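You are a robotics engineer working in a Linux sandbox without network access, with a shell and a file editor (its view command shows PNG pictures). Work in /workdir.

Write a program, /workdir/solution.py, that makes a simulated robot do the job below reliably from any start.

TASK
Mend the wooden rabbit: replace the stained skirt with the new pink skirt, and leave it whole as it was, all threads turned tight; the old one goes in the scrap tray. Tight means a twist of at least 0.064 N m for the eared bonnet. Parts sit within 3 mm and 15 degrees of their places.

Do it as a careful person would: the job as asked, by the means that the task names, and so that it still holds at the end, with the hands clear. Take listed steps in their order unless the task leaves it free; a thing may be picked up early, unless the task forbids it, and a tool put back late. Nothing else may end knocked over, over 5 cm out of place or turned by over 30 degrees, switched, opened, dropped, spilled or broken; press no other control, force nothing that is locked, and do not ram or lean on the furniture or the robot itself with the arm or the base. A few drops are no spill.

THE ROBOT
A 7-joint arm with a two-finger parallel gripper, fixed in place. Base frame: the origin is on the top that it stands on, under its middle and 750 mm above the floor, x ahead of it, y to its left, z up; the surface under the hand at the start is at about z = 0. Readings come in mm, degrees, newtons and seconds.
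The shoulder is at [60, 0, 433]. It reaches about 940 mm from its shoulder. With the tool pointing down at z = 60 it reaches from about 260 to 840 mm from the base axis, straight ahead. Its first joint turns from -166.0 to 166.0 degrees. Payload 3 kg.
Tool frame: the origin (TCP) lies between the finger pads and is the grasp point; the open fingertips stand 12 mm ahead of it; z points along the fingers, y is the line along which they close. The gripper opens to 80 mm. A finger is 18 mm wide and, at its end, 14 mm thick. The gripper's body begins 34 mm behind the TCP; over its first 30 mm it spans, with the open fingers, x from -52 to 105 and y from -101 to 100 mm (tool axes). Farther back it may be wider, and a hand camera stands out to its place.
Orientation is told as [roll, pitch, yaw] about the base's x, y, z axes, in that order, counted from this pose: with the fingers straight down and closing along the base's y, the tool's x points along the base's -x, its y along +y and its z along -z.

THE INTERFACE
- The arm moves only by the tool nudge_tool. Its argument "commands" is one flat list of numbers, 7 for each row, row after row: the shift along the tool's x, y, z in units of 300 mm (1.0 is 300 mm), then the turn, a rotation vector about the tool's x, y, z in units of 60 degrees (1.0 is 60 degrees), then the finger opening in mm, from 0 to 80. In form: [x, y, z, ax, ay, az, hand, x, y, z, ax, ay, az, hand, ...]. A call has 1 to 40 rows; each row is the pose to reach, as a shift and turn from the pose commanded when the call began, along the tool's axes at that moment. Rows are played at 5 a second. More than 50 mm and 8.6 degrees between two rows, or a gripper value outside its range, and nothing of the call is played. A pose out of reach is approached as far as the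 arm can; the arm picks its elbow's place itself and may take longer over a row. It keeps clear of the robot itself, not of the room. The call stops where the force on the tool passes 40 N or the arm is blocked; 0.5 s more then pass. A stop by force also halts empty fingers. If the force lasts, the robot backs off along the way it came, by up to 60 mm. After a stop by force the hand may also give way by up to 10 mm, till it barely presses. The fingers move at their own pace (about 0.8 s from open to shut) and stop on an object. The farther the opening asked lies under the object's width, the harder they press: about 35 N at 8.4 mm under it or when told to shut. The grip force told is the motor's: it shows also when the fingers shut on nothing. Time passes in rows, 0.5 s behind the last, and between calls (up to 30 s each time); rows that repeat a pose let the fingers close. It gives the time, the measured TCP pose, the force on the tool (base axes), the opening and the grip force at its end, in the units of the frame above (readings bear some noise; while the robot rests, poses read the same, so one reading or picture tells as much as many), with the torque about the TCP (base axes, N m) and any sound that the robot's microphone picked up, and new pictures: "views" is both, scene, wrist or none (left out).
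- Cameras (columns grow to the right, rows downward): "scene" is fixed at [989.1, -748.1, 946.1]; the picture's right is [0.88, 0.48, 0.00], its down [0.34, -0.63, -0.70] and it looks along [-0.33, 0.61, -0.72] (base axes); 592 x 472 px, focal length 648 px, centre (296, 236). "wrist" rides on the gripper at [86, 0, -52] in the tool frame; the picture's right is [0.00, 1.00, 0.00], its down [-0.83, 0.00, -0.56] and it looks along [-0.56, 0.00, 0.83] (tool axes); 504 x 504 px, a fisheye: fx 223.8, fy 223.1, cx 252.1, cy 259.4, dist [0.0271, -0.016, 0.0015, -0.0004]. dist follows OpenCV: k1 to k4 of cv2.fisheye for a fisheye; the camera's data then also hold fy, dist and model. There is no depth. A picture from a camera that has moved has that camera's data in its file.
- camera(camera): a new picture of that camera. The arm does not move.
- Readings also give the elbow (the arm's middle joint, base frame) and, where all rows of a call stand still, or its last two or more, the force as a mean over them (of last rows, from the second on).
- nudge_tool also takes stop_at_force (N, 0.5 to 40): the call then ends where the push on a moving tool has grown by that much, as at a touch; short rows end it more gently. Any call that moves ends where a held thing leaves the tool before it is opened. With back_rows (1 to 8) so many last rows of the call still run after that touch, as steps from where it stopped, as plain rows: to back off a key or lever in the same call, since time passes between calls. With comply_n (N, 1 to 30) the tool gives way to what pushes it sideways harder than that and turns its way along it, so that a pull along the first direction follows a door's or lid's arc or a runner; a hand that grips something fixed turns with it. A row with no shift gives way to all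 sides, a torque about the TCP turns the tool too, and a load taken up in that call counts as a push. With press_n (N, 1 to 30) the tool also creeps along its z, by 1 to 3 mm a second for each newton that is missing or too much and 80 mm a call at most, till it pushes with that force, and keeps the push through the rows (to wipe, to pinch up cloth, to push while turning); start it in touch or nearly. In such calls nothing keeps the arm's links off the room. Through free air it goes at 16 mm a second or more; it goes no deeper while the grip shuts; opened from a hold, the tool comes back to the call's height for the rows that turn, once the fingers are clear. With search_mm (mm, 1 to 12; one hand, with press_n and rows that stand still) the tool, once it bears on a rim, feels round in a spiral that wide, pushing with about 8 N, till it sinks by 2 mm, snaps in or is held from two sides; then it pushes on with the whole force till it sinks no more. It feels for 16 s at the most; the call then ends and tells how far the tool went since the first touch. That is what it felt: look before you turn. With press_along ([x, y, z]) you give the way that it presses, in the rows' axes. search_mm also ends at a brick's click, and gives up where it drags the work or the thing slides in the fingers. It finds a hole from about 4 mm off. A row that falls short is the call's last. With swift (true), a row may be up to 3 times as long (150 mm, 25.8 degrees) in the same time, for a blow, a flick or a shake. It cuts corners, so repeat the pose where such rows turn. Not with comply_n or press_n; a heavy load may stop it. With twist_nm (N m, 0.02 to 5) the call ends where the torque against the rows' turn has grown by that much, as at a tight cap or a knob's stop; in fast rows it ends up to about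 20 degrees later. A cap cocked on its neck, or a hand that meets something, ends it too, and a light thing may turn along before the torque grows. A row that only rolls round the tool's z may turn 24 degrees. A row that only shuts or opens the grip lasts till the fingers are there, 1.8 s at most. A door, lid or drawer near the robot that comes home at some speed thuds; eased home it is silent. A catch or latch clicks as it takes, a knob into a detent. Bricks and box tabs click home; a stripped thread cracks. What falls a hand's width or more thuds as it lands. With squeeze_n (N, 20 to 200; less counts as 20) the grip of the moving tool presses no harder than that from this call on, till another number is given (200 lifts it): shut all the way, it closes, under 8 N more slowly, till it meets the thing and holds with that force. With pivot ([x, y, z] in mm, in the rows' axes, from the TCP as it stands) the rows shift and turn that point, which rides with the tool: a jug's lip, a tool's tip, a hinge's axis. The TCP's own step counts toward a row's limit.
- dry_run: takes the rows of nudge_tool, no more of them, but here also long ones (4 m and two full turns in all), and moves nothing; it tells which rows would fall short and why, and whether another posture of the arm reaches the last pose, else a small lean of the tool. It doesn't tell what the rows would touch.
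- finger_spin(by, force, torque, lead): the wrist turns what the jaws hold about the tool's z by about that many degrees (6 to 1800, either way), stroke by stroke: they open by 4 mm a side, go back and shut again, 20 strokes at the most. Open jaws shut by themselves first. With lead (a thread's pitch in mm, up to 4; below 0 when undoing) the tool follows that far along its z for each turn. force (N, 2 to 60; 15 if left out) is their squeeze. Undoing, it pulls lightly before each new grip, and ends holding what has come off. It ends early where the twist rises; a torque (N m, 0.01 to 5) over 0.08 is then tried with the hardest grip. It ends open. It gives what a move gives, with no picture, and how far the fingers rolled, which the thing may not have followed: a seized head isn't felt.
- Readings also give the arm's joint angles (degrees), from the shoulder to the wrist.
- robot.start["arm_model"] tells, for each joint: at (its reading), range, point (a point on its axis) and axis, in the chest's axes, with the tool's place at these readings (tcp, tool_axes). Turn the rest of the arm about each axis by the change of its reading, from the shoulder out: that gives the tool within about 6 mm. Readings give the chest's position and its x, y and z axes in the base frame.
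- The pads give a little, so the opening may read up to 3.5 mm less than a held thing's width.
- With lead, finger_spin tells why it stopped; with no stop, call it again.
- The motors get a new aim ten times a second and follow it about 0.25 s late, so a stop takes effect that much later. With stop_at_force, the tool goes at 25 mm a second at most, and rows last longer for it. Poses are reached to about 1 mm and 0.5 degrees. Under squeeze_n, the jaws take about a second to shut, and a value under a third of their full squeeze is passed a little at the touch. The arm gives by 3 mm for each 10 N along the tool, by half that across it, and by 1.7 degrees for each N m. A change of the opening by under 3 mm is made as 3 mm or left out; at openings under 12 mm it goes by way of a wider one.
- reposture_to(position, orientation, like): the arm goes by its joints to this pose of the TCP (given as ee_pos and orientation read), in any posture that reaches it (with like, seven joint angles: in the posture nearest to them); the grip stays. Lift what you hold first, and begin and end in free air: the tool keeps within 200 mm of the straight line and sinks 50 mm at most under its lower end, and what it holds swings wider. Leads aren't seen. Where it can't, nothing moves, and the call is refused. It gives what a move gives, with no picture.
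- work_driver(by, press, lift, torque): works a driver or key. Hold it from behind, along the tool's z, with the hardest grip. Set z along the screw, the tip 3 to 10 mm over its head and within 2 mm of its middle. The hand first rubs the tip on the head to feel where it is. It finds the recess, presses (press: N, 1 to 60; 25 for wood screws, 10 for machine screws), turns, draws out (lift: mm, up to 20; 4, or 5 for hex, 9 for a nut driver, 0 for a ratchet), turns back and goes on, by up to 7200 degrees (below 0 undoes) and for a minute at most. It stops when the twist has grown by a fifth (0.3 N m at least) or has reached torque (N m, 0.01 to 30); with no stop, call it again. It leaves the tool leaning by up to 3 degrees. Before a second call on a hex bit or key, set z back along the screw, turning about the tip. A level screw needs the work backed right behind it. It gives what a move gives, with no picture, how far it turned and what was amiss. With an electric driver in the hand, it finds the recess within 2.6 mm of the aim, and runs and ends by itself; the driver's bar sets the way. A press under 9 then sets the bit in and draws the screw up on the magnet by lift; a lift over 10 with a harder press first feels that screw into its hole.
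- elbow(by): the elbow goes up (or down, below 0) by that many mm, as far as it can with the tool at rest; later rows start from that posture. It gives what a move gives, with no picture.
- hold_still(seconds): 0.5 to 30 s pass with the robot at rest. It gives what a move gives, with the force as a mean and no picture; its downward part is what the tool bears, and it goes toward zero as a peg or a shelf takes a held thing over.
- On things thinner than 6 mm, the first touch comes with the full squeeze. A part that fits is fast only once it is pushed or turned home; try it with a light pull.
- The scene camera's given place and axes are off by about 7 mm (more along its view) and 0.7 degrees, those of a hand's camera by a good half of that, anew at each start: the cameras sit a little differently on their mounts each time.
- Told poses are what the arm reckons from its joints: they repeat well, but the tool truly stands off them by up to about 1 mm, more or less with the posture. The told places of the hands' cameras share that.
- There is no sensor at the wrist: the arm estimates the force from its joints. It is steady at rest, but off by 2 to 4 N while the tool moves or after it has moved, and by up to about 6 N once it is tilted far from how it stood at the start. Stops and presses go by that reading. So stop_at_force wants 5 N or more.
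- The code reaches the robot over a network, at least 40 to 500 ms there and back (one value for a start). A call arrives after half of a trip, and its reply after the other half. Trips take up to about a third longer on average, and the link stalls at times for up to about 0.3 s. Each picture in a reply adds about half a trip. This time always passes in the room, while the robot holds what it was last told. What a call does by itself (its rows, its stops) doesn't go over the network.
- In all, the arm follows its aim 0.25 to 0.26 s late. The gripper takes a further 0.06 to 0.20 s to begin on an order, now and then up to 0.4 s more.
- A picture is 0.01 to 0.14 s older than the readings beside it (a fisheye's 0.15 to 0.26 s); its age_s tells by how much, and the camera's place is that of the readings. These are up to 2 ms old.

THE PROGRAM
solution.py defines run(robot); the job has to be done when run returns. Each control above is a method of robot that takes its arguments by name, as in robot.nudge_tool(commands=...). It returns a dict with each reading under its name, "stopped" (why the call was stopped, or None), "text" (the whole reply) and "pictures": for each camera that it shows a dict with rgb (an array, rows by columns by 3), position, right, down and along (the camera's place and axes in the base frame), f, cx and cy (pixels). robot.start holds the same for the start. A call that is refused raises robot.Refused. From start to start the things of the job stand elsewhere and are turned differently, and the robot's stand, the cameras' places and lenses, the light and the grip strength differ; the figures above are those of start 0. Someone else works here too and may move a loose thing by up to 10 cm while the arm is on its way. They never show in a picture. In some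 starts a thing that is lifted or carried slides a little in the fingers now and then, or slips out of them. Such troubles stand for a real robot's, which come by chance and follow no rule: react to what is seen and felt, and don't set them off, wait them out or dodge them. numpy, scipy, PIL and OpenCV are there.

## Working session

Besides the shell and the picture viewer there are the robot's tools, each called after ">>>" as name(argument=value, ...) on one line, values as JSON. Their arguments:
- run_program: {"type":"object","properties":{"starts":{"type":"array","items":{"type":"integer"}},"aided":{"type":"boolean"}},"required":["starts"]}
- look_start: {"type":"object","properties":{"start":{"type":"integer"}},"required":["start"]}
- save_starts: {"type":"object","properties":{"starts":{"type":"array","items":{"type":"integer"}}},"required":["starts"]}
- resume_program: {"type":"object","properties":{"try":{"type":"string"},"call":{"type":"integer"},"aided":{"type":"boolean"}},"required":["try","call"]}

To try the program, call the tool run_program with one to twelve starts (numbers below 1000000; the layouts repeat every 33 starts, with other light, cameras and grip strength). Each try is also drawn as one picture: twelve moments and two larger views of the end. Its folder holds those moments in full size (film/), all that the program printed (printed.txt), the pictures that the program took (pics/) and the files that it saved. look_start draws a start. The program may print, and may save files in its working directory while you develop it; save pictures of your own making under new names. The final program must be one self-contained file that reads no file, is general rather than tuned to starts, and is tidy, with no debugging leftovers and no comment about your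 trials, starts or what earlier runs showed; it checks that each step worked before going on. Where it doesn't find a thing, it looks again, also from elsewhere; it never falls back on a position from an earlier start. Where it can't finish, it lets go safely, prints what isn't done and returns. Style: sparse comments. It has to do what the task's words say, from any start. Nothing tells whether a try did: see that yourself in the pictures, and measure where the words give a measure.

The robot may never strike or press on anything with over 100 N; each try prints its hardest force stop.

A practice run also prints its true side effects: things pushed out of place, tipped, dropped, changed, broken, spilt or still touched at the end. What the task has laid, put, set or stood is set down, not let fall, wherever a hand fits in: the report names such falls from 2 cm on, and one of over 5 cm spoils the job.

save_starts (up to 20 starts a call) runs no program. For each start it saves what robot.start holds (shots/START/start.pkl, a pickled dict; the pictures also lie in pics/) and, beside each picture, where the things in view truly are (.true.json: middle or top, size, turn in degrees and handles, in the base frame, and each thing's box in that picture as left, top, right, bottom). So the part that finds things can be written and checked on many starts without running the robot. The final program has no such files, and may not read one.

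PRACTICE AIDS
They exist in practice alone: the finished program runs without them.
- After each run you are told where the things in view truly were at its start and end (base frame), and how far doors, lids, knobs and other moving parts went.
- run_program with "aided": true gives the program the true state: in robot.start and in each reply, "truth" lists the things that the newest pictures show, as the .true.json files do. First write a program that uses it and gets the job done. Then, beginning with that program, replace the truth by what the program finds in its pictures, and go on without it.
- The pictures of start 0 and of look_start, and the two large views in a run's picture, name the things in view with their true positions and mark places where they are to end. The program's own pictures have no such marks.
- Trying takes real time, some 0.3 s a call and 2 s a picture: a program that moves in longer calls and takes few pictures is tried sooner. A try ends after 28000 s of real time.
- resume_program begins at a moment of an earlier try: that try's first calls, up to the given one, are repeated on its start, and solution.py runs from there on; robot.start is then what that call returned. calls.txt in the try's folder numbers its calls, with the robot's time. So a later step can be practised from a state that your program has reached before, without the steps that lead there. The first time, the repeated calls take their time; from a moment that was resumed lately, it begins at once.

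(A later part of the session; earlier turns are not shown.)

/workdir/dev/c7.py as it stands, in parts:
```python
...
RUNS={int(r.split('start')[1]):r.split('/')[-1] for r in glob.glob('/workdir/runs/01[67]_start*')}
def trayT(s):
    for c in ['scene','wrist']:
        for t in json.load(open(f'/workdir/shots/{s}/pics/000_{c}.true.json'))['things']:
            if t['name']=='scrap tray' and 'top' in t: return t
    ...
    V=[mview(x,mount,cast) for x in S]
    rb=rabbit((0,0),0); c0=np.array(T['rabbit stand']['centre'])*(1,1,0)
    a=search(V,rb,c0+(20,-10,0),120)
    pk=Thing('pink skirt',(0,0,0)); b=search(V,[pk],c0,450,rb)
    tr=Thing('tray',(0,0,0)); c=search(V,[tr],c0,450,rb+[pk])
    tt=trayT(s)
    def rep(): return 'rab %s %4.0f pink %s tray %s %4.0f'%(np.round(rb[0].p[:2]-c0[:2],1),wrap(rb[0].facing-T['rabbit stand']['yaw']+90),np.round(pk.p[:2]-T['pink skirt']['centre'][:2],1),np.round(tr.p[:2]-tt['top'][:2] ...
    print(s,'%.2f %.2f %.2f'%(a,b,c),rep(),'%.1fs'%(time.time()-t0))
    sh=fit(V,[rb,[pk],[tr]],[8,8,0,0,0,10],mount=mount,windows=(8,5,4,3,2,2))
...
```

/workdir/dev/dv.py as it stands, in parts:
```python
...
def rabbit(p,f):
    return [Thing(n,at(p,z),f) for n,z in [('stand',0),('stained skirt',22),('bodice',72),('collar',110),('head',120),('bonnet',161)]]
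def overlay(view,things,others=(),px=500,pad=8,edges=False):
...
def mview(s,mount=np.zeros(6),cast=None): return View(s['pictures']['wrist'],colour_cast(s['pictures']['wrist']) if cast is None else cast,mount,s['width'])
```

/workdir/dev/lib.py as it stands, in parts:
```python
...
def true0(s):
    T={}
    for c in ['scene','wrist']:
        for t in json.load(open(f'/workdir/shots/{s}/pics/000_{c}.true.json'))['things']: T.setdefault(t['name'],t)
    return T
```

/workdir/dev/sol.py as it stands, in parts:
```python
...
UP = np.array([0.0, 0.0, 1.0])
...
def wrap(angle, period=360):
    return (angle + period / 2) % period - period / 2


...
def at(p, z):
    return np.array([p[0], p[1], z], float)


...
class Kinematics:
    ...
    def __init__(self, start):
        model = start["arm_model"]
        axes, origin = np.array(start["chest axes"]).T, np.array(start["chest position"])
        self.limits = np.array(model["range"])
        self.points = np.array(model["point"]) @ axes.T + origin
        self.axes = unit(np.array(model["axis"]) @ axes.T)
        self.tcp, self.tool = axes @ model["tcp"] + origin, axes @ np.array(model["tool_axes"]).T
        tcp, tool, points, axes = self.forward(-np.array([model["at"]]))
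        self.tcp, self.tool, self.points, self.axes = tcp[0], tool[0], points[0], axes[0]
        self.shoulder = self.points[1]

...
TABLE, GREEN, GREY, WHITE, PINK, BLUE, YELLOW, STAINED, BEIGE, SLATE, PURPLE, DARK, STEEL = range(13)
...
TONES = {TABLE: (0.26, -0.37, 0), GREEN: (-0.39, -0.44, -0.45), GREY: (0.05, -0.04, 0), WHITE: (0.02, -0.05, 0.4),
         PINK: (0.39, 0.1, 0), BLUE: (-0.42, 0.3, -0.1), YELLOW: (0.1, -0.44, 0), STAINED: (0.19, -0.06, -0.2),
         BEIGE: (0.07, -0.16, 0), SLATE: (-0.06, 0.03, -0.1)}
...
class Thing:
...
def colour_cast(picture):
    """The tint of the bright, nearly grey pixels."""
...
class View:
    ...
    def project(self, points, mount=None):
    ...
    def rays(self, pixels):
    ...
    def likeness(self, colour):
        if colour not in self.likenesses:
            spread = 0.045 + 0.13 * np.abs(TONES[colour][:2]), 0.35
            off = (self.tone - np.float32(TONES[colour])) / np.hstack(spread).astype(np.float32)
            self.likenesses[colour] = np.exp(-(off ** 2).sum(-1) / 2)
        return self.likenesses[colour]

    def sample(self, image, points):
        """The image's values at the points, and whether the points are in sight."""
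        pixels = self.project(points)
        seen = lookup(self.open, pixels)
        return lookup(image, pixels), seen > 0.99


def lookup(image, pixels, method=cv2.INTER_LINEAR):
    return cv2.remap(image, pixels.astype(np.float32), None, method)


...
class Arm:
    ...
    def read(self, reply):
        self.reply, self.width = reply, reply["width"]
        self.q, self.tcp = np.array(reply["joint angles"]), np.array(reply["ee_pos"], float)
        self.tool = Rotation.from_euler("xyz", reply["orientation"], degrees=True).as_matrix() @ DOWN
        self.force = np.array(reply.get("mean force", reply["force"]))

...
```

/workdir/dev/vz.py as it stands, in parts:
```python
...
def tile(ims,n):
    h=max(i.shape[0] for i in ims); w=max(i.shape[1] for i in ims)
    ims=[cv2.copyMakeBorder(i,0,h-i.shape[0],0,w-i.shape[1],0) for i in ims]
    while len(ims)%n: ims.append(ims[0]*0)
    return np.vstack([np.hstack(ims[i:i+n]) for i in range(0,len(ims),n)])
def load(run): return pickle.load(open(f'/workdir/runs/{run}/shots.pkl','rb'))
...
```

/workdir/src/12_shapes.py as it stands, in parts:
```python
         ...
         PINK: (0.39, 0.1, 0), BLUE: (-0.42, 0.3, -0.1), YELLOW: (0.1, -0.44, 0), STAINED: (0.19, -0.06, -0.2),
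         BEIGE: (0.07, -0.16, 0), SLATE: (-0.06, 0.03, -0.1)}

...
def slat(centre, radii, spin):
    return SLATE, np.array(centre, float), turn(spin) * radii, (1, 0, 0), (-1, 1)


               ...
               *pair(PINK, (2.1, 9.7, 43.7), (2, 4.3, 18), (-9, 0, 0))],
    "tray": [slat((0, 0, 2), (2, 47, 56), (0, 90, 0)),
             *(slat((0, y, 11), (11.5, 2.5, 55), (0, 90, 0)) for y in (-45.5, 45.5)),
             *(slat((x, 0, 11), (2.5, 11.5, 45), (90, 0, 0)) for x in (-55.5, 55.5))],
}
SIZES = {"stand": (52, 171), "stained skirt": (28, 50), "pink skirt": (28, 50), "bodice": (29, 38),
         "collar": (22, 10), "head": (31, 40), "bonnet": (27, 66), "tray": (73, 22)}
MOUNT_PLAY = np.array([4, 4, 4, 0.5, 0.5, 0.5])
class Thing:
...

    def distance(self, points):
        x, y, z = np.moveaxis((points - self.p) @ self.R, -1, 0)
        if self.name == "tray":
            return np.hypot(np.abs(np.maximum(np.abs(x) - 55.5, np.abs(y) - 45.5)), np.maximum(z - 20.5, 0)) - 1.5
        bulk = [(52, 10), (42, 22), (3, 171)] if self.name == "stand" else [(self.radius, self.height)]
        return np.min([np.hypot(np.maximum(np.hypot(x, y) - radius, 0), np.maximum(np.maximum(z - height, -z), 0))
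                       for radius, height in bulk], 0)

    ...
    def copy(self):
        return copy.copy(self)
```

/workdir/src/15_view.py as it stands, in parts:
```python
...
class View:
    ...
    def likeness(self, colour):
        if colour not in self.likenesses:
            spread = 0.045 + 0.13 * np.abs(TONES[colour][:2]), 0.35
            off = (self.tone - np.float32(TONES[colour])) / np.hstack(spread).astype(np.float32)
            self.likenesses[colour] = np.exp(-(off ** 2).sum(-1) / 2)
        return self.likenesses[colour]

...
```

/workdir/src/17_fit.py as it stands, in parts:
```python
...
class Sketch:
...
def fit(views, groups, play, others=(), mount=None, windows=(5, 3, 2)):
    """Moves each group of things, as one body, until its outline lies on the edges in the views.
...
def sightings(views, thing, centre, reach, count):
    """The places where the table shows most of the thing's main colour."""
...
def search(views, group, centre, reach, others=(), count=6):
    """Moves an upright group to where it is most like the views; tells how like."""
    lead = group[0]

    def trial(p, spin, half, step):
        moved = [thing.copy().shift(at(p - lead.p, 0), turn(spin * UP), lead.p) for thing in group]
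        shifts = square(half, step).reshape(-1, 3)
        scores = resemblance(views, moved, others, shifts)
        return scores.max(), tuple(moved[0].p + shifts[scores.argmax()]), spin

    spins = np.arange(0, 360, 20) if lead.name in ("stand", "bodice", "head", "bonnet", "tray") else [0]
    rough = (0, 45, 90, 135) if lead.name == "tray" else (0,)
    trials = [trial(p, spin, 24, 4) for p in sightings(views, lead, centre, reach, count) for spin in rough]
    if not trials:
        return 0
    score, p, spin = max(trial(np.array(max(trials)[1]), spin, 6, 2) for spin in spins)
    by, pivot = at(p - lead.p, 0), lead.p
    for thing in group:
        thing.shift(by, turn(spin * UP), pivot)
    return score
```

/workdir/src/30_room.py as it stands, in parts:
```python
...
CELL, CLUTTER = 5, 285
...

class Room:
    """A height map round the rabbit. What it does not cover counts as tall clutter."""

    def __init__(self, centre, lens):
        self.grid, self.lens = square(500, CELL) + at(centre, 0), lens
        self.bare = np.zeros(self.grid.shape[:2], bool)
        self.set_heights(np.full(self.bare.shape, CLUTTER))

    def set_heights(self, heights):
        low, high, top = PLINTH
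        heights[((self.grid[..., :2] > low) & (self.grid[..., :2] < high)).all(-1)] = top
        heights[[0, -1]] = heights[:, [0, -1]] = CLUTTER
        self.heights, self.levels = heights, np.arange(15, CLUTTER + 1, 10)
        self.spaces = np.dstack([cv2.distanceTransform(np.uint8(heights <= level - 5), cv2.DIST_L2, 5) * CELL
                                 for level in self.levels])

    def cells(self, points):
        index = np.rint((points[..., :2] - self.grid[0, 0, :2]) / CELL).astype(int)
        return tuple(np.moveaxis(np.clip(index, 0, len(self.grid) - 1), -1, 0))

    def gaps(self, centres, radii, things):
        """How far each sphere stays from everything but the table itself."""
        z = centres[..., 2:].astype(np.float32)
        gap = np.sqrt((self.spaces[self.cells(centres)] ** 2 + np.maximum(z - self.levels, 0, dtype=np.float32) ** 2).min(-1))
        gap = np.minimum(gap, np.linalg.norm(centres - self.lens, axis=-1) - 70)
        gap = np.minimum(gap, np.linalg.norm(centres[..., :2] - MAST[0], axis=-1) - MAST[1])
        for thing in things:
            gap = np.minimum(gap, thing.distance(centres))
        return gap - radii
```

```bash
cd /workdir/dev; cat > c8.py <<'E'
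from c7 import *
M={0:[-3.82,1.7,2.26,0.29,-0.13,-0.1],13:[ 6.1,-0.04,-4.53,-0.01,-0.02,-0.12],15:[-3.83,0.47,-3.53,0.53,0.12,-0.2]}
ims=[]
for s in M:
    S=load(RUNS[s]); cast=colour_cast(S[0]['pictures']['wrist']); V=[mview(x,np.array(M[s]),cast) for x in S]
    tt=trayT(s); tr=Thing('tray',at(tt['top'],0),tt['yaw'])
    for v in V[1:]: ims.append(overlay(v,[tr],px=300))
out(tile(ims,5))
E
python3 c8.py
```

```text
(no output)
```

View /workdir/view/a.png

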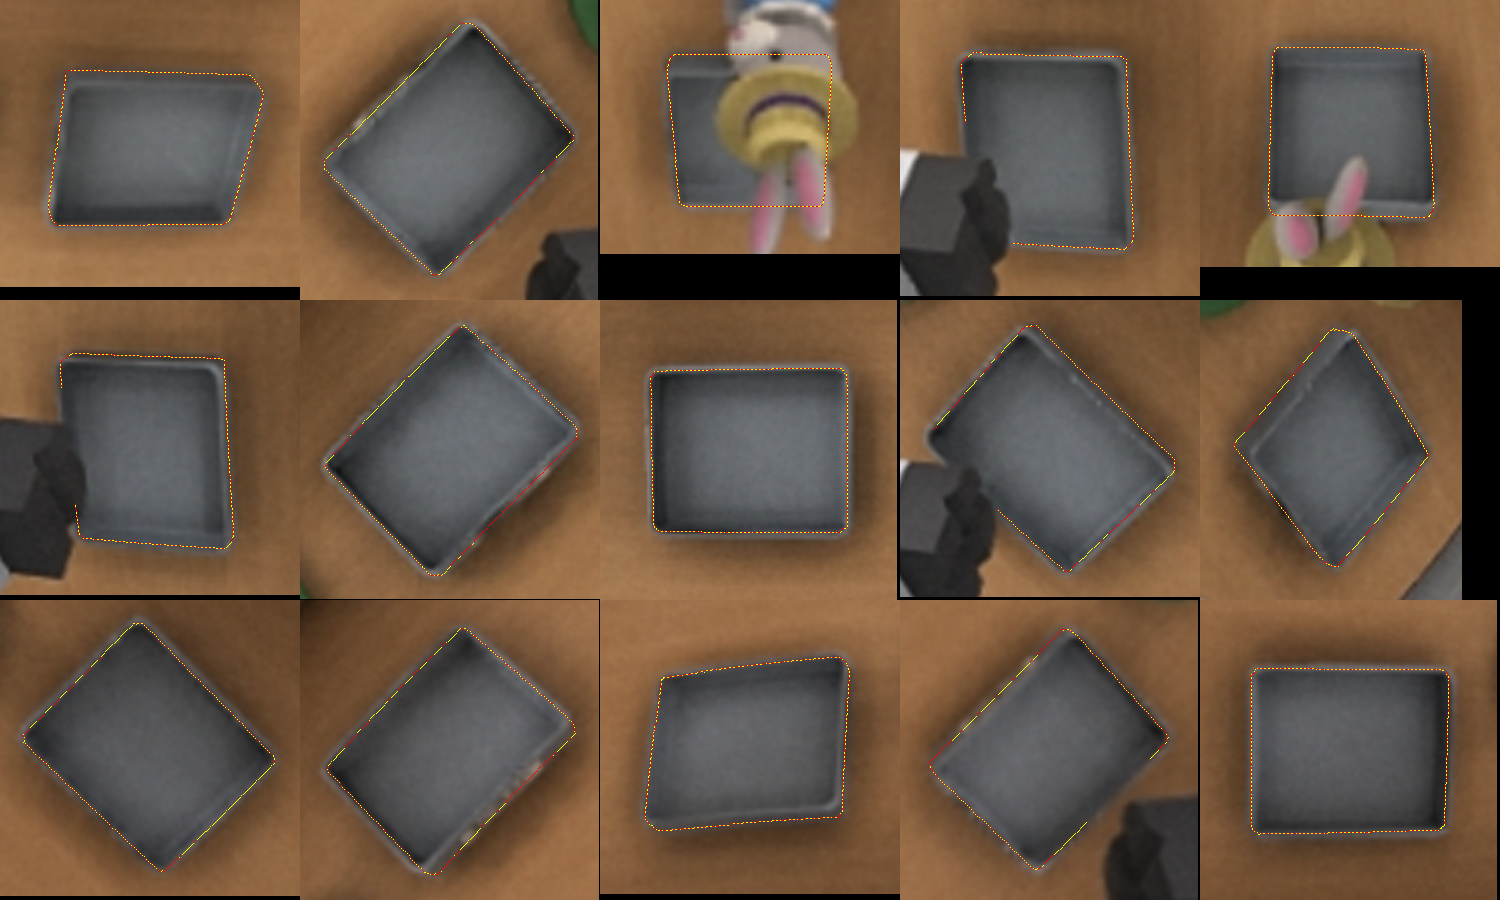

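```bash
cd /workdir; python3 - <<'E'
p='src/12_shapes.py'; s=open(p).read()
s=s.replace('''[slat((0, 0, 2), (2, 47, 56), (0, 90, 0)),
             *(slat((0, y, 11), (11.5, 2.5, 55), (0, 90, 0)) for y in (-45.5, 45.5)),
             *(slat((x, 0, 11), (2.5, 11.5, 45), (90, 0, 0)) for x in (-55.5, 55.5))]''','''[slat((0, 0, 2), (2, 50, 59), (0, 90, 0)),
             *(slat((0, y, 11), (12, 2.5, 59), (0, 90, 0)) for y in (-48.5, 48.5)),
             *(slat((x, 0, 11), (2.5, 12, 49), (90, 0, 0)) for x in (-58.5, 58.5))]''')
s=s.replace('"tray": (73, 22)','"tray": (78, 22)').replace('np.abs(x) - 55.5, np.abs(y) - 45.5','np.abs(x) - 58.5, np.abs(y) - 48.5')
s=s.replace('SLATE: (-0.06, 0.03, -0.1)','SLATE: (-0.04, 0.02, -0.35)')
open(p,'w').write(s)
E
cd dev; python3 c7.py | cut -c1-150
```

```text
0 0.40 0.53 0.54 rab [-5. -1.]   11 pink [ 0. -1.] tray [2. 3.]  -10 2.8s
    [0.88 0.95 0.82] rab [ 0.7 -0.5]   -1 pink [-0.2 -0.6] tray [ 0.3 -0.3]    0 [-3.87  1.65  2.17  0.29 -0.13 -0.11] 6.3s
1 0.37 0.43 0.50 rab [-2.  2.]   21 pink [-3. -5.] tray [0. 7.]  -90 2.8s
    [0.82 0.97 0.52] rab [-0.6 -0.3]    0 pink [ 0.3 -0.6] tray [10.6  9.7]   89 [-0.62 -0.64  7.7   0.77 -0.43  0.68] 6.1s
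7 0.46 0.52 0.57 rab [-1. -1.]    2 pink [-4. -1.] tray [-2. -1.]    0 2.6s
    [0.88 0.98 0.87] rab [0.1 0.6]   -1 pink [-0.3  0.9] tray [-0.3  0.1]   -0 [ 2.62  1.16  1.22  0.19  0.08 -0.11] 5.9s
8 0.46 0.49 0.57 rab [0. 0.]    6 pink [-2. -2.] tray [ 0. -3.]    0 2.5s
    [0.82 0.97 0.83] rab [-0.8  0.8]   -1 pink [-0.4  0.8] tray [-0.1 -0.2]   -0 [ 4.08  2.66 -0.44 -0.22  0.15 -0.16] 5.7s
10 0.49 0.42 0.52 rab [ 0. -1.]  -14 pink [-2.  2.] tray [-18.   0.]   80 2.5s
    [0.84 0.98 0.42] rab [ 0.4 -0.3]   -0 pink [ 0.5 -0.2] tray [-8.1  8.3]   89 [ 0.67  2.39  1.13  0.17 -0.13  0.25] 5.7s
11 0.36 0.54 0.48 rab [-3.  0.]  -22 pink [-5.  0.] tray [ 3. 10.]  -90 2.5s
    [0.81 0.99 0.4 ] rab [-0.4  1. ]   -1 pink [0.1 0.6] tray [10.   9.2]  -90 [-0.72 -1.54 10.98  0.48 -0.04 -0.02] 5.7s
12 0.45 0.49 0.49 rab [ 5. -3.]    5 pink [ 1. -3.] tray [-1. 15.]  -90 2.5s
    [0.89 0.96 0.54] rab [ 1.4 -0.7]    0 pink [1.1 0. ] tray [-10.1   9. ]   90 [ 4.32 -0.54  8.47  0.22  0.1   0.29] 5.8s
13 0.48 0.54 0.55 rab [-1. -2.]    9 pink [-1. -5.] tray [-3. -2.]    0 2.5s
    [0.9  0.97 0.79] rab [0.4 0.4]   -0 pink [0.5 0.4] tray [ 1.2 -0.6]   -1 [ 6.1  -0.14 -4.7   0.01 -0.04 -0.12] 5.8s
15 0.40 0.42 0.53 rab [-2. -1.]   -2 pink [-4.  2.] tray [-2. -1.]   -5 2.3s
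    [0.88 0.97 0.87] rab [-0.8 -0.3]    0 pink [-0.8 -0. ] tray [-1.   0.2]   -0 [-3.84  0.37 -3.59  0.56  0.1  -0.2 ] 5.6s
16 0.38 0.51 0.53 rab [-5.  0.]    1 pink [-10.   0.] tray [-1.  0.]    0 2.5s
    [0.83 0.97 0.81] rab [-1.3 -0.9]   -0 pink [-1.5 -0.7] tray [ 0.  -1.4]   -1 [-0.29  5.31  5.29  0.17 -0.27 -0.01] 5.8s
18 0.45 0.55 0.53 rab [2. 1.]   -4 pink [0. 1.] tray [ 2. -2.]    0 2.6s
    [0.88 0.97 0.84] rab [ 1.7 -0.6]    0 pink [0.8 0.1] tray [ 2.2 -1.1]    0 [-2.66  2.25 -2.1  -0.34 -0.48  0.34] 5.8s
20 0.45 0.55 0.58 rab [-1.  0.]    0 pink [-1. -3.] tray [ 5. 10.]   10 2.6s
    [0.87 0.96 0.85] rab [-0.3 -0.2]    0 pink [-0.8 -0.4] tray [-0.4  0.9]    0 [ 1.17  0.95  5.39  0.03  0.2  -0.09] 6.2s
25 0.44 0.52 0.56 rab [ 0. -5.]    1 pink [-2. -8.] tray [0. 0.]   10 2.5s
    [0.87 0.96 0.91] rab [ 0.1 -1. ]    0 pink [ 0.4 -1.1] tray [1.  0.9]   -0 [ 3.22  0.6  11.13  0.34 -0.26 -0.12] 5.7s
30 0.41 0.52 0.53 rab [0. 0.]    0 pink [-2.  2.] tray [ 3. -3.]    0 2.5s
    [0.88 0.98 0.82] rab [-0.1  0.3]   -1 pink [-0.2  0.7] tray [ 0.4 -0.7]    0 [ 2.79 -6.03  6.91  0.33 -0.    0.67] 5.8s
```

```bash
cd /workdir; python3 - <<'E'
p='src/15_view.py'; s=open(p).read()
s=s.replace("spread = 0.045 + 0.13 * np.abs(TONES[colour][:2]), 0.35","spread = 0.045 + 0.13 * np.abs(TONES[colour][:2]), 0.8 if colour in (TABLE, SLATE) else 0.35")
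open(p,'w').write(s)
E
cd dev; python3 c7.py | cut -c1-150 | grep -v '^  '
```

```text
0 0.41 0.55 0.61 rab [-5. -1.]   11 pink [ 0. -1.] tray [3. 5.]   10 2.8s
1 0.38 0.44 0.62 rab [-2.  2.]   21 pink [-3. -5.] tray [-6. -1.]  -10 2.7s
7 0.46 0.54 0.69 rab [-1. -1.]    2 pink [-4. -1.] tray [-3.  0.]    0 2.9s
8 0.46 0.53 0.70 rab [0. 0.]    6 pink [-2. -2.] tray [ 1. -1.]    0 2.5s
10 0.50 0.48 0.66 rab [ 0. -1.]  -14 pink [-2.  0.] tray [-5. -2.]    0 2.4s
11 0.36 0.55 0.57 rab [-3.  0.]  -22 pink [-5.  0.] tray [ 2. 10.]  -90 2.5s
12 0.46 0.53 0.55 rab [ 5. -3.]    5 pink [ 1. -1.] tray [ 5. 16.]  -90 2.8s
13 0.49 0.57 0.68 rab [-1. -2.]    9 pink [-1. -5.] tray [-3. -2.]    0 2.6s
15 0.41 0.46 0.68 rab [-2. -1.]   -2 pink [-4.  4.] tray [ 0. -1.]   -5 2.4s
16 0.39 0.52 0.68 rab [-5.  0.]    1 pink [-10.   0.] tray [-7. -2.]    0 2.5s
18 0.46 0.58 0.68 rab [2. 1.]   -4 pink [0. 1.] tray [ 1. -2.]    0 2.4s
20 0.47 0.57 0.66 rab [-1.  0.]    0 pink [-1. -3.] tray [4. 4.]   10 2.0s
25 0.45 0.54 0.64 rab [ 0. -5.]    1 pink [-2. -8.] tray [0. 1.]   10 2.2s
30 0.42 0.54 0.66 rab [0. 0.]    0 pink [-2.  2.] tray [ 3. -2.]    0 2.3s
```

```bash
cd /workdir; python3 - <<'E'
p='src/17_fit.py'; s=open(p).read()
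old=s[s.index('    spins = np.arange(0, 360, 20)'):s.index('    by, pivot = at(p - lead.p, 0)')]
new='''    spins = {"tray": range(0, 180, 15), "collar": [0]}.get(lead.name, [0] if "skirt" in lead.name else range(0, 360, 20))
    rough = range(0, 180, 45) if lead.name == "tray" else [0]
    trials = [trial(p, spin, 24, 4) for p in sightings(views, lead, centre, reach, count) for spin in rough]
    if not trials:
        return 0
    score, p, spin = max(trial(np.array(max(trials)[1]), spin, 12, 2) for spin in spins)
'''
s=s.replace(old,new)
open(p,'w').write(s)
E
cd dev; cat > c9.py <<'E'
from c7 import *
CAL={}
for s in sorted(RUNS):
    S=load(RUNS[s]); T=true0(s); t0=time.time()
    cast=colour_cast(S[0]['pictures']['wrist']); mount=np.zeros(6)
    V=[mview(x,mount,cast) for x in S]
    rb=rabbit((0,0),0); c0=np.array(T['rabbit stand']['centre'])*(1,1,0)
    a=search(V,rb,c0+(20,-10,0),120)
    pk=Thing('pink skirt',(0,0,0)); b=search(V,[pk],c0,450,rb)
    fit(V,[rb,[pk]],[8,8,0,0,0,10],mount=mount,windows=(8,5,4,3))
    tr=Thing('tray',(0,0,0)); c=search(V,[tr],c0,450,rb+[pk])
    tt=trayT(s)
    def rep(): return 'rab %s %4.0f pink %s tray %s %4.0f'%(np.round(rb[0].p[:2]-c0[:2],1),wrap(rb[0].facing-T['rabbit stand']['yaw']+90),np.round(pk.p[:2]-T['pink skirt']['centre'][:2],1),np.round(tr.p[:2]-tt['top'][:2],1) if tt else '?',wrap(tr.facing-tt['yaw'],180) if tt else 0)
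    sh=fit(V,[rb,[pk],[tr]],[8,8,0,0,0,10],mount=mount,windows=(4,3,2))
    print(s,'%.2f %.2f %.2f'%(a,b,c),sh,rep(),mount,'%.1fs'%(time.time()-t0))
    CAL[s]=dict(mount=mount,rb=(rb[0].p,rb[0].facing),pk=pk.p,tr=(tr.p,tr.facing))
pickle.dump(CAL,open('cal.pkl','wb'))
E
python3 c9.py
```

```text
0 0.43 0.55 0.65 [0.88 0.95 0.81] rab [ 0.7 -0.5]   -1 pink [-0.2 -0.6] tray [ 0.3 -0.3]    0 [-3.93  1.63  2.22  0.3  -0.14 -0.11] 6.1s
1 0.38 0.44 0.64 [0.82 0.97 0.76] rab [-0.5 -0.2]    0 pink [ 0.3 -0.6] tray [-0.   1.2]    0 [-0.74 -0.95  7.47  0.82 -0.45  0.68] 5.6s
7 0.46 0.54 0.71 [0.89 0.98 0.84] rab [0.1 0.5]   -1 pink [-0.3  0.9] tray [0.  0.1]   -0 [ 2.6   1.17  1.21  0.19  0.08 -0.1 ] 5.5s
8 0.46 0.53 0.71 [0.82 0.97 0.83] rab [-0.8  0.8]   -1 pink [-0.4  0.8] tray [-0.1 -0.2]   -0 [ 4.14  2.69 -0.44 -0.23  0.16 -0.15] 5.1s
10 0.50 0.48 0.68 [0.84 0.98 0.85] rab [ 0.5 -0.3]   -0 pink [ 0.6 -0.3] tray [ 1.  -1.6]   -0 [ 0.77  2.39  1.17  0.17 -0.12  0.26] 5.5s
11 0.39 0.55 0.62 [0.81 0.99 0.84] rab [-0.5  1. ]   -1 pink [0.2 0.6] tray [ 0.6 -0.4]    0 [-0.9  -1.72 10.94  0.51 -0.08 -0.01] 5.4s
12 0.46 0.53 0.61 [0.88 0.97 0.8 ] rab [ 1.4 -0.8]    0 pink [1.1 0.1] tray [0.7 0.5]    0 [ 4.42 -0.84  8.4   0.27  0.11  0.29] 5.2s
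13 0.49 0.57 0.71 [0.9  0.97 0.79] rab [0.4 0.5]   -0 pink [0.5 0.4] tray [ 1.2 -0.6]   -1 [ 6.18 -0.2  -4.72  0.01 -0.03 -0.12] 5.1s
15 0.41 0.46 0.70 [0.88 0.97 0.87] rab [-0.8 -0.3]    0 pink [-0.8  0. ] tray [-0.9  0.3]   -0 [-3.84  0.33 -3.62  0.56  0.1  -0.2 ] 5.2s
16 0.41 0.52 0.72 [0.83 0.97 0.81] rab [-1.3 -0.8]   -0 pink [-1.5 -0.7] tray [ 0.  -1.4]   -1 [-0.3   5.36  5.32  0.16 -0.27 -0.01] 5.3s
18 0.46 0.58 0.68 [0.88 0.97 0.84] rab [ 1.7 -0.6]    0 pink [0.8 0. ] tray [ 2.2 -1.1]   -0 [-2.99  2.32 -2.08 -0.35 -0.52  0.33] 5.2s
20 0.47 0.57 0.70 [0.87 0.95 0.85] rab [-0.3 -0.2]    0 pink [-0.8 -0.3] tray [-0.4  0.7]    0 [ 1.12  1.01  5.5   0.03  0.19 -0.09] 5.3s
25 0.45 0.54 0.68 [0.87 0.96 0.91] rab [ 0. -1.]    0 pink [ 0.5 -1. ] tray [0.9 0.9]   -0 [ 3.17  0.59 11.26  0.34 -0.27 -0.12] 5.3s
30 0.42 0.54 0.70 [0.88 0.98 0.83] rab [-0.1  0.3]   -1 pink [-0.2  0.7] tray [ 0.4 -0.5]    0 [ 2.8  -6.11  6.9   0.34 -0.    0.67] 5.2s
```

```bash
cd /workdir/dev; cat > c10.py <<'E'
from c7 import *
CAL=pickle.load(open('cal.pkl','rb'))
def setup(s):
    S=load(RUNS[s]); c=CAL[s]; cast=colour_cast(S[0]['pictures']['wrist'])
    V=[mview(x,c['mount'],cast) for x in S]
    return S,V,rabbit(*c['rb']),Thing('pink skirt',c['pk']),Thing('tray',*c['tr'])
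if __name__=='__main__':
    ims=[]
    for s in map(int,sys.argv[1:]):
        S,V,rb,pk,tr=setup(s)
        for v in V[1:4]:
            t=v.tone
            d=np.linalg.norm(t[...,:2]-TONES[TABLE][:2],axis=-1)
            g=cv2.GaussianBlur(t[...,2],(0,0),2); sd=np.sqrt(cv2.GaussianBlur((t[...,2]-g)**2,(0,0),1.5))
            a=np.dstack([np.clip(d/0.25,0,1),np.clip(sd/0.08,0,1),np.clip(-t[...,2]/1.5,0,1)])
            ims.append(np.uint8(a*255))
        print(s,[np.round(np.median(v.tone[v.likeness(TABLE)>0.3],0),2) for v in V])
    out(tile(ims,3))
E
python3 c10.py 0 12 11
```

```text
0 [array([ 0.25, -0.35,  0.01], dtype=float32), array([ 0.25, -0.35,  0.01], dtype=float32), array([ 0.25, -0.36,  0.02], dtype=float32), array([ 0.26, -0.38, -0.  ], dtype=float32), array([ 0.25, -0.36,  0.01], dtype=float32), array([ 0.26, -0.37, -0.  ], dtype=float32)]
12 [array([ 0.25, -0.35, -0.  ], dtype=float32), array([ 0.26, -0.37, -0.  ], dtype=float32), array([ 0.26, -0.35,  0.03], dtype=float32), array([ 0.26, -0.37,  0.  ], dtype=float32), array([ 0.26, -0.37, -0.01], dtype=float32), array([ 0.25, -0.33,  0.02], dtype=float32)]
11 [array([ 0.27, -0.37, -0.01], dtype=float32), array([ 0.27, -0.37,  0.  ], dtype=float32), array([ 0.28, -0.37, -0.01], dtype=float32), array([ 0.28, -0.37, -0.  ], dtype=float32), array([ 0.28, -0.37, -0.01], dtype=float32), array([ 0.27, -0.36, -0.  ], dtype=float32)]
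```

View /workdir/view/a.png

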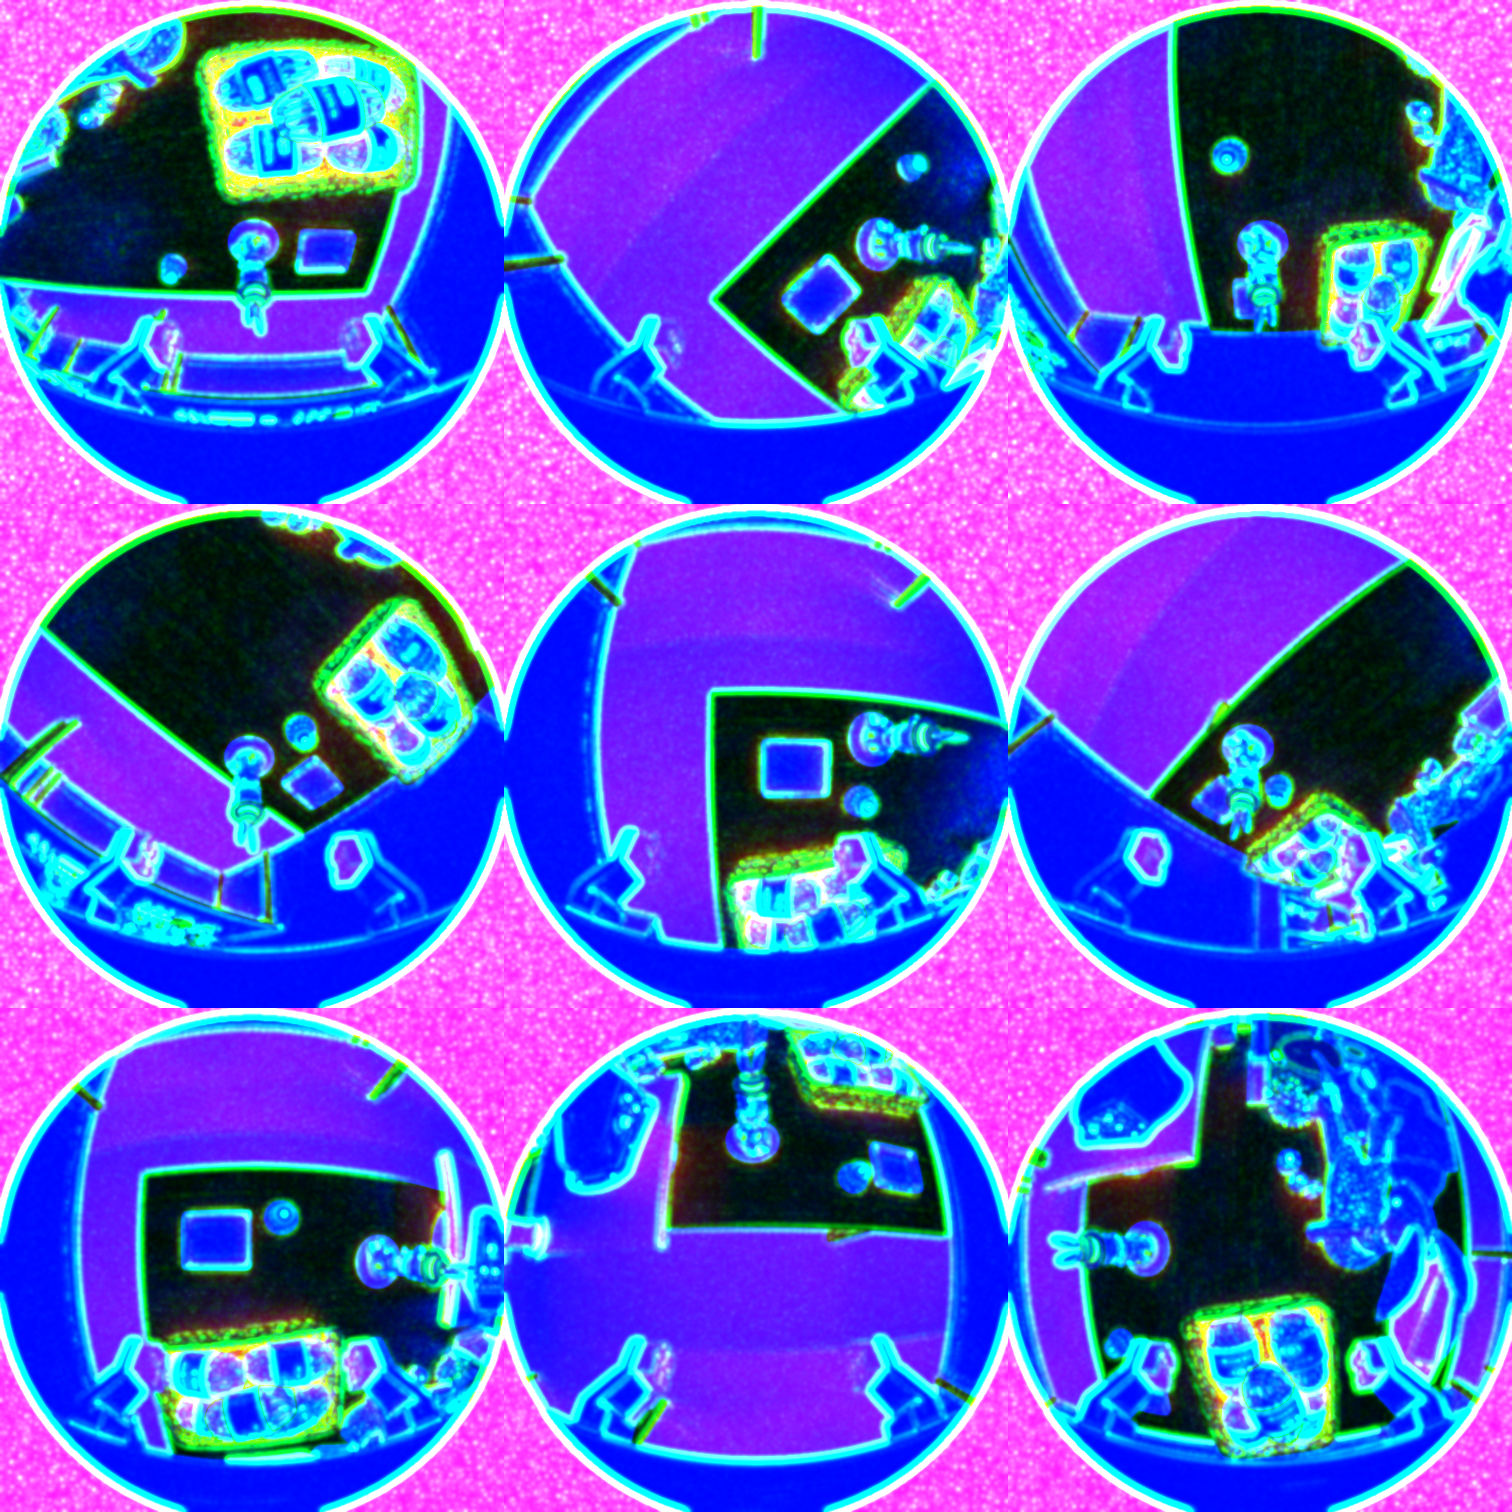

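```bash
cd /workdir; python3 - <<'E'
p='src/30_room.py'; s=open(p).read()
s=s.replace('''class Room:
''','''def plain_ground(view):
    """Masks of the bare table, and of the table and the floor: large even areas, wooden or dark."""
    light = view.tone[..., 2]
    grain = cv2.GaussianBlur((light - cv2.GaussianBlur(light, (0, 0), 2)) ** 2, (0, 0), 1.2)
    wood = np.linalg.norm(cv2.blur(view.tone[..., :2], (3, 3)) - TONES[TABLE][:2], axis=-1) < 0.14
    masks = []
    for kind, least in ((wood, 300), (~wood & (light < -0.3), 4000)):
        areas, _ = ndimage.label(ndimage.binary_opening(kind & (grain < 0.03 ** 2) & (view.open > 0), iterations=2))
        large = (areas > 0) & (np.bincount(areas.ravel())[areas] > least)
        masks.append(ndimage.binary_dilation(large, iterations=2))
    return masks[0], masks[0] | masks[1]


def stereo_heights(views, grid):
    """For each pixel of each view, the height at which other views agree with it; infinite if at none."""
    size, window = (2 * len(grid),) * 2, (9, 9)
    pixels = np.dstack(np.indices(views[0].open.shape)[::-1])[1::3, 1::3]
    slopes = [rays[..., :2] / np.maximum(-rays[..., 2:], 0.05) for rays in (view.rays(pixels) for view in views)]
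    levels, scores = np.arange(0, CLUTTER, 5), []
    for z in levels:
        maps = [cv2.resize(view.project(grid + z * UP), size) for view in views]
        seen = [cv2.blur(lookup(view.open, m), window) > 0.99 for view, m in zip(views, maps)]
        detail = [lookup(view.tone[..., 2], m) for view, m in zip(views, maps)]
        detail = [d - cv2.blur(d, window) for d in detail]
        detail = [d * s / np.sqrt(cv2.blur(d * d, window) + 0.02 ** 2) for d, s in zip(detail, seen)]
        row = []
        for view, mine, slope in zip(views, detail, slopes):
            agree = np.sort([cv2.blur(mine * other, window) for other in detail if other is not mine], 0)[-2:].mean(0)
            places = view.origin[:2] + slope * (view.origin[2] - z) - grid[0, 0, :2]
            row.append(lookup(agree, places[..., ::-1] * 2 / CELL + 0.5))
        scores.append(row)
    scores = ndimage.uniform_filter(np.array(scores), (1, 1, 3, 3))
    heights = np.where(scores.max(0) > THR, levels[scores.argmax(0)], 1000).astype(np.float32)
    return [cv2.resize(ndimage.median_filter(h, 3), views[0].open.shape, interpolation=cv2.INTER_NEAREST) for h in heights]

THR=0.5
class Room:
''')
s=s.replace('''    def set_heights(''','''    def chart(self, views, things):
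        """Lowers the map wherever the views see through to something farther; the things are left out."""
        levels = np.arange(10, CLUTTER, 10)
        votes = np.zeros((len(levels), *self.bare.shape))
        for view, surface in zip(views, stereo_heights(views, self.grid)):
            table, ground = plain_ground(view)
            self.bare |= view.sample(np.float32(table), self.grid)[0] > 0.5
            for z, layer in zip(levels, votes):
                pixels = view.project(self.grid + z * UP)
                layer += 2 * (lookup(np.float32(ground), pixels) > 0.5)
                layer += (lookup(surface, pixels, cv2.INTER_NEAREST) < z) & (lookup(view.open, pixels) > 0.99)
        heights = ((votes < 2) * (levels[:, None, None] + 5)).max(0)
        for thing in things:
            under = thing.footprint(self.grid) < 14
            heights[under], self.bare[under] = 0, True
        self.raw=heights.copy()
        heights = ndimage.grey_opening(heights, 3)
        self.bare &= heights == 0
        self.set_heights(heights)

    def set_heights(''')
open(p,'w').write(s)
p='src/12_shapes.py'; s=open(p).read()
s=s.replace('''    def distance(self''','''    def footprint(self, points):
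        """How far beside the thing the points lie."""
        x, y, _ = np.moveaxis((points - self.p) @ self.R, -1, 0)
        return np.maximum(np.abs(x) - 60, np.abs(y) - 50) if self.name == "tray" else np.hypot(x, y) - self.radius

    def distance(self''')
open(p,'w').write(s)
E
cd dev; cat > c11.py <<'E'
from c10 import *
def show(room,V,things,h=None):
    h=room.heights if h is None else h
    im=cv2.applyColorMap(np.uint8(h/285*255),cv2.COLORMAP_TURBO); im[h==0]=(60,60,60); im[room.bare]=(200,200,200)
    im=cv2.resize(im,None,fx=2,fy=2,interpolation=cv2.INTER_NEAREST)
    def px(p): return tuple(int(x) for x in ((np.array(p[:2])-room.grid[0,0,:2])/CELL*2+1)[::-1])
    for t in things: cv2.circle(im,px(t.p),int(t.radius/CELL*2),(0,0,0),1)
    cv2.circle(im,px((0,0)),5,(255,255,255),-1)
    return im,px
if __name__=='__main__':
  ims=[]
  for s in map(int,sys.argv[1:]):
    S,V,rb,pk,tr=setup(s); t=time.time()
    room=Room(rb[0].p,np.array(S[0]['pictures']['scene']['position'])); room.chart(V,[rb[0],pk,tr]); print(s,time.time()-t)
    im,px=show(room,V,[rb[0],pk,tr])
    for n,t in true0(s).items():
        if 'centre' in t and n not in NAMES: 
            cv2.circle(im,px(t['centre']),2,(0,0,0),-1)
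    cv2.putText(im,str(s),(5,20),0,0.7,(255,255,255),2)
    ims.append(im)
  out(tile(ims,4))
E
python3 c11.py 0 1 7 8 10 11 12 13 15 25 20 30
```

```text
0 5.359963417053223
1 5.278972864151001
7 5.578737497329712
8 5.574191093444824
10 5.6092164516448975
11 5.787242412567139
12 5.942253589630127
13 5.843330144882202
15 5.914053440093994
25 5.957635879516602
20 6.156345367431641
30 6.418360233306885
```

View /workdir/view/a.png

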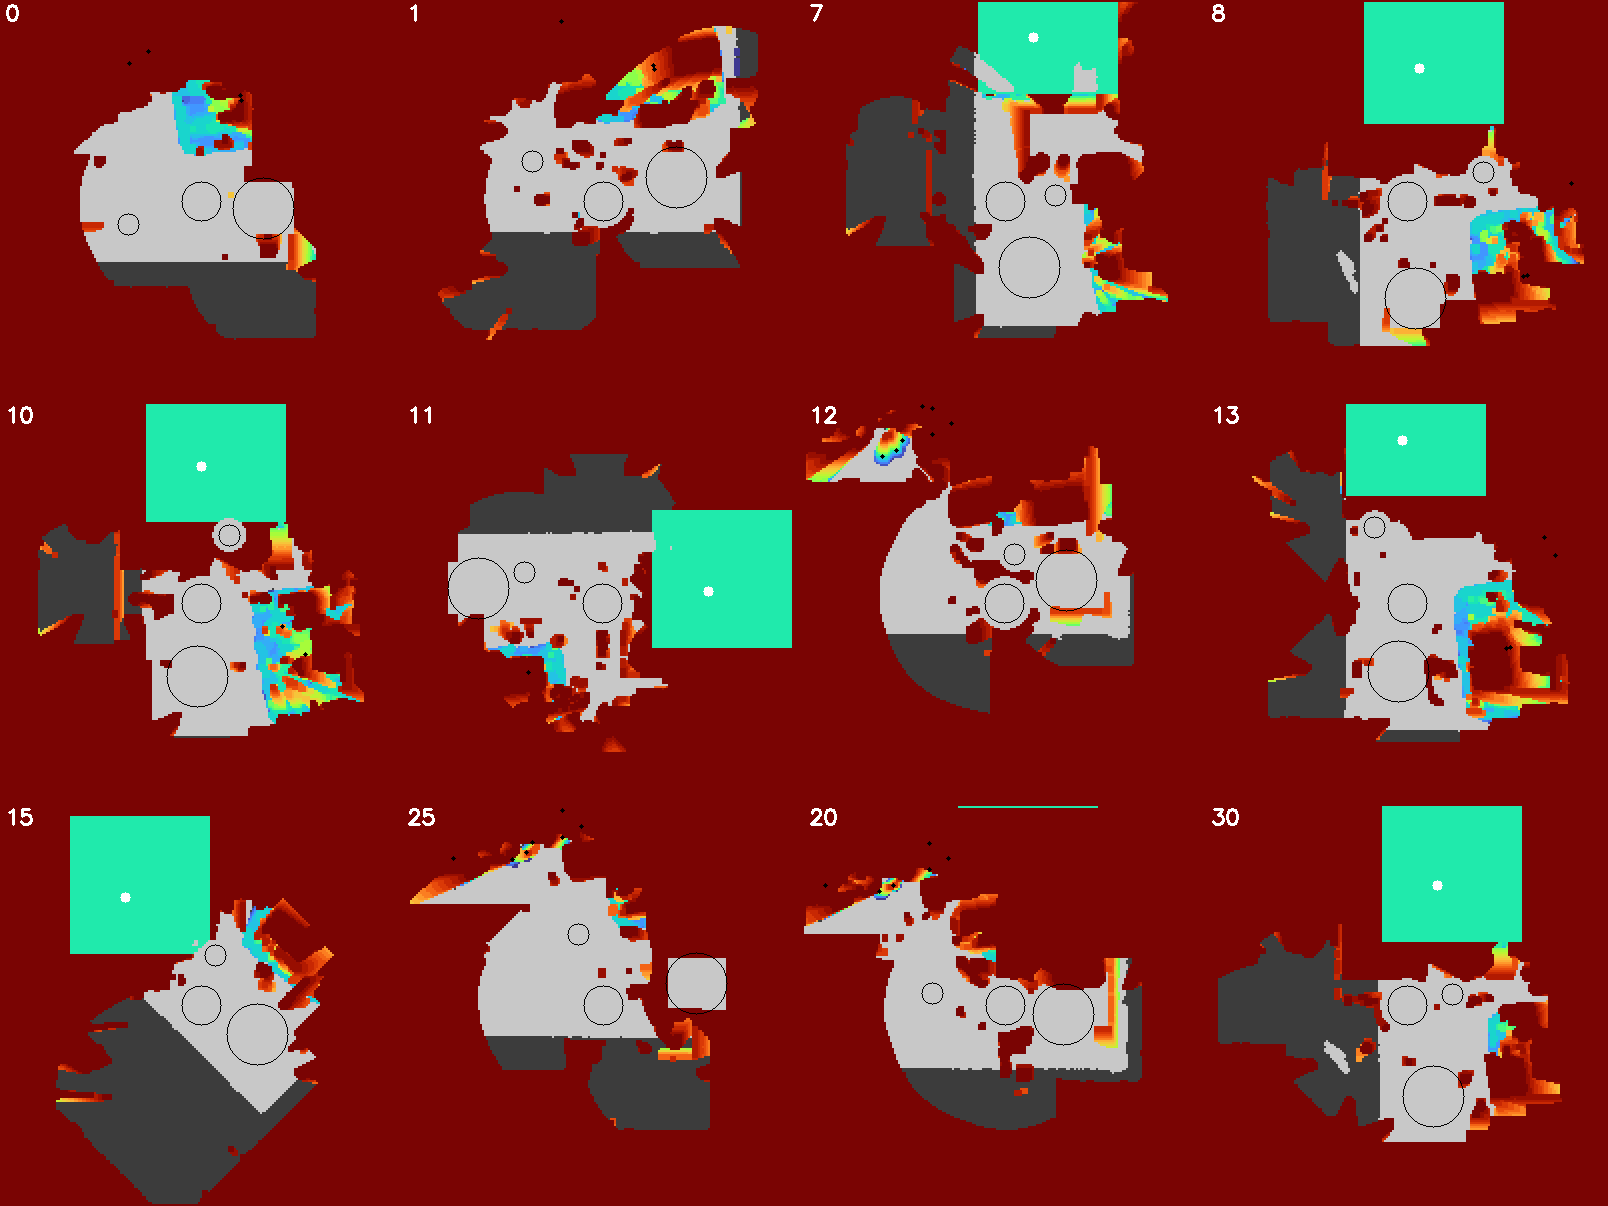

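```bash
cd /workdir/dev; cat > c12.py <<'E'
from c10 import *
ims=[]
for s in map(int,sys.argv[1:]):
    S,V,rb,pk,tr=setup(s)
    room=Room(rb[0].p,np.zeros(3))
    H=stereo_heights(V,room.grid)
    for v,h in zip(V,H):
        im=cv2.applyColorMap(np.uint8(np.clip(h,0,285)/285*255),cv2.COLORMAP_TURBO); g=v.picture['rgb'][:,:,::-1]
        im[h>500]=g[h>500]//2
        t,gr=plain_ground(v); im[gr]=(im[gr]*0.3+100)
        ims.append(im[:420])
out(cv2.resize(tile(ims,4),None,fx=0.8,fy=0.8))
E
python3 c12.py 0 11
```

```text
(no output)
```

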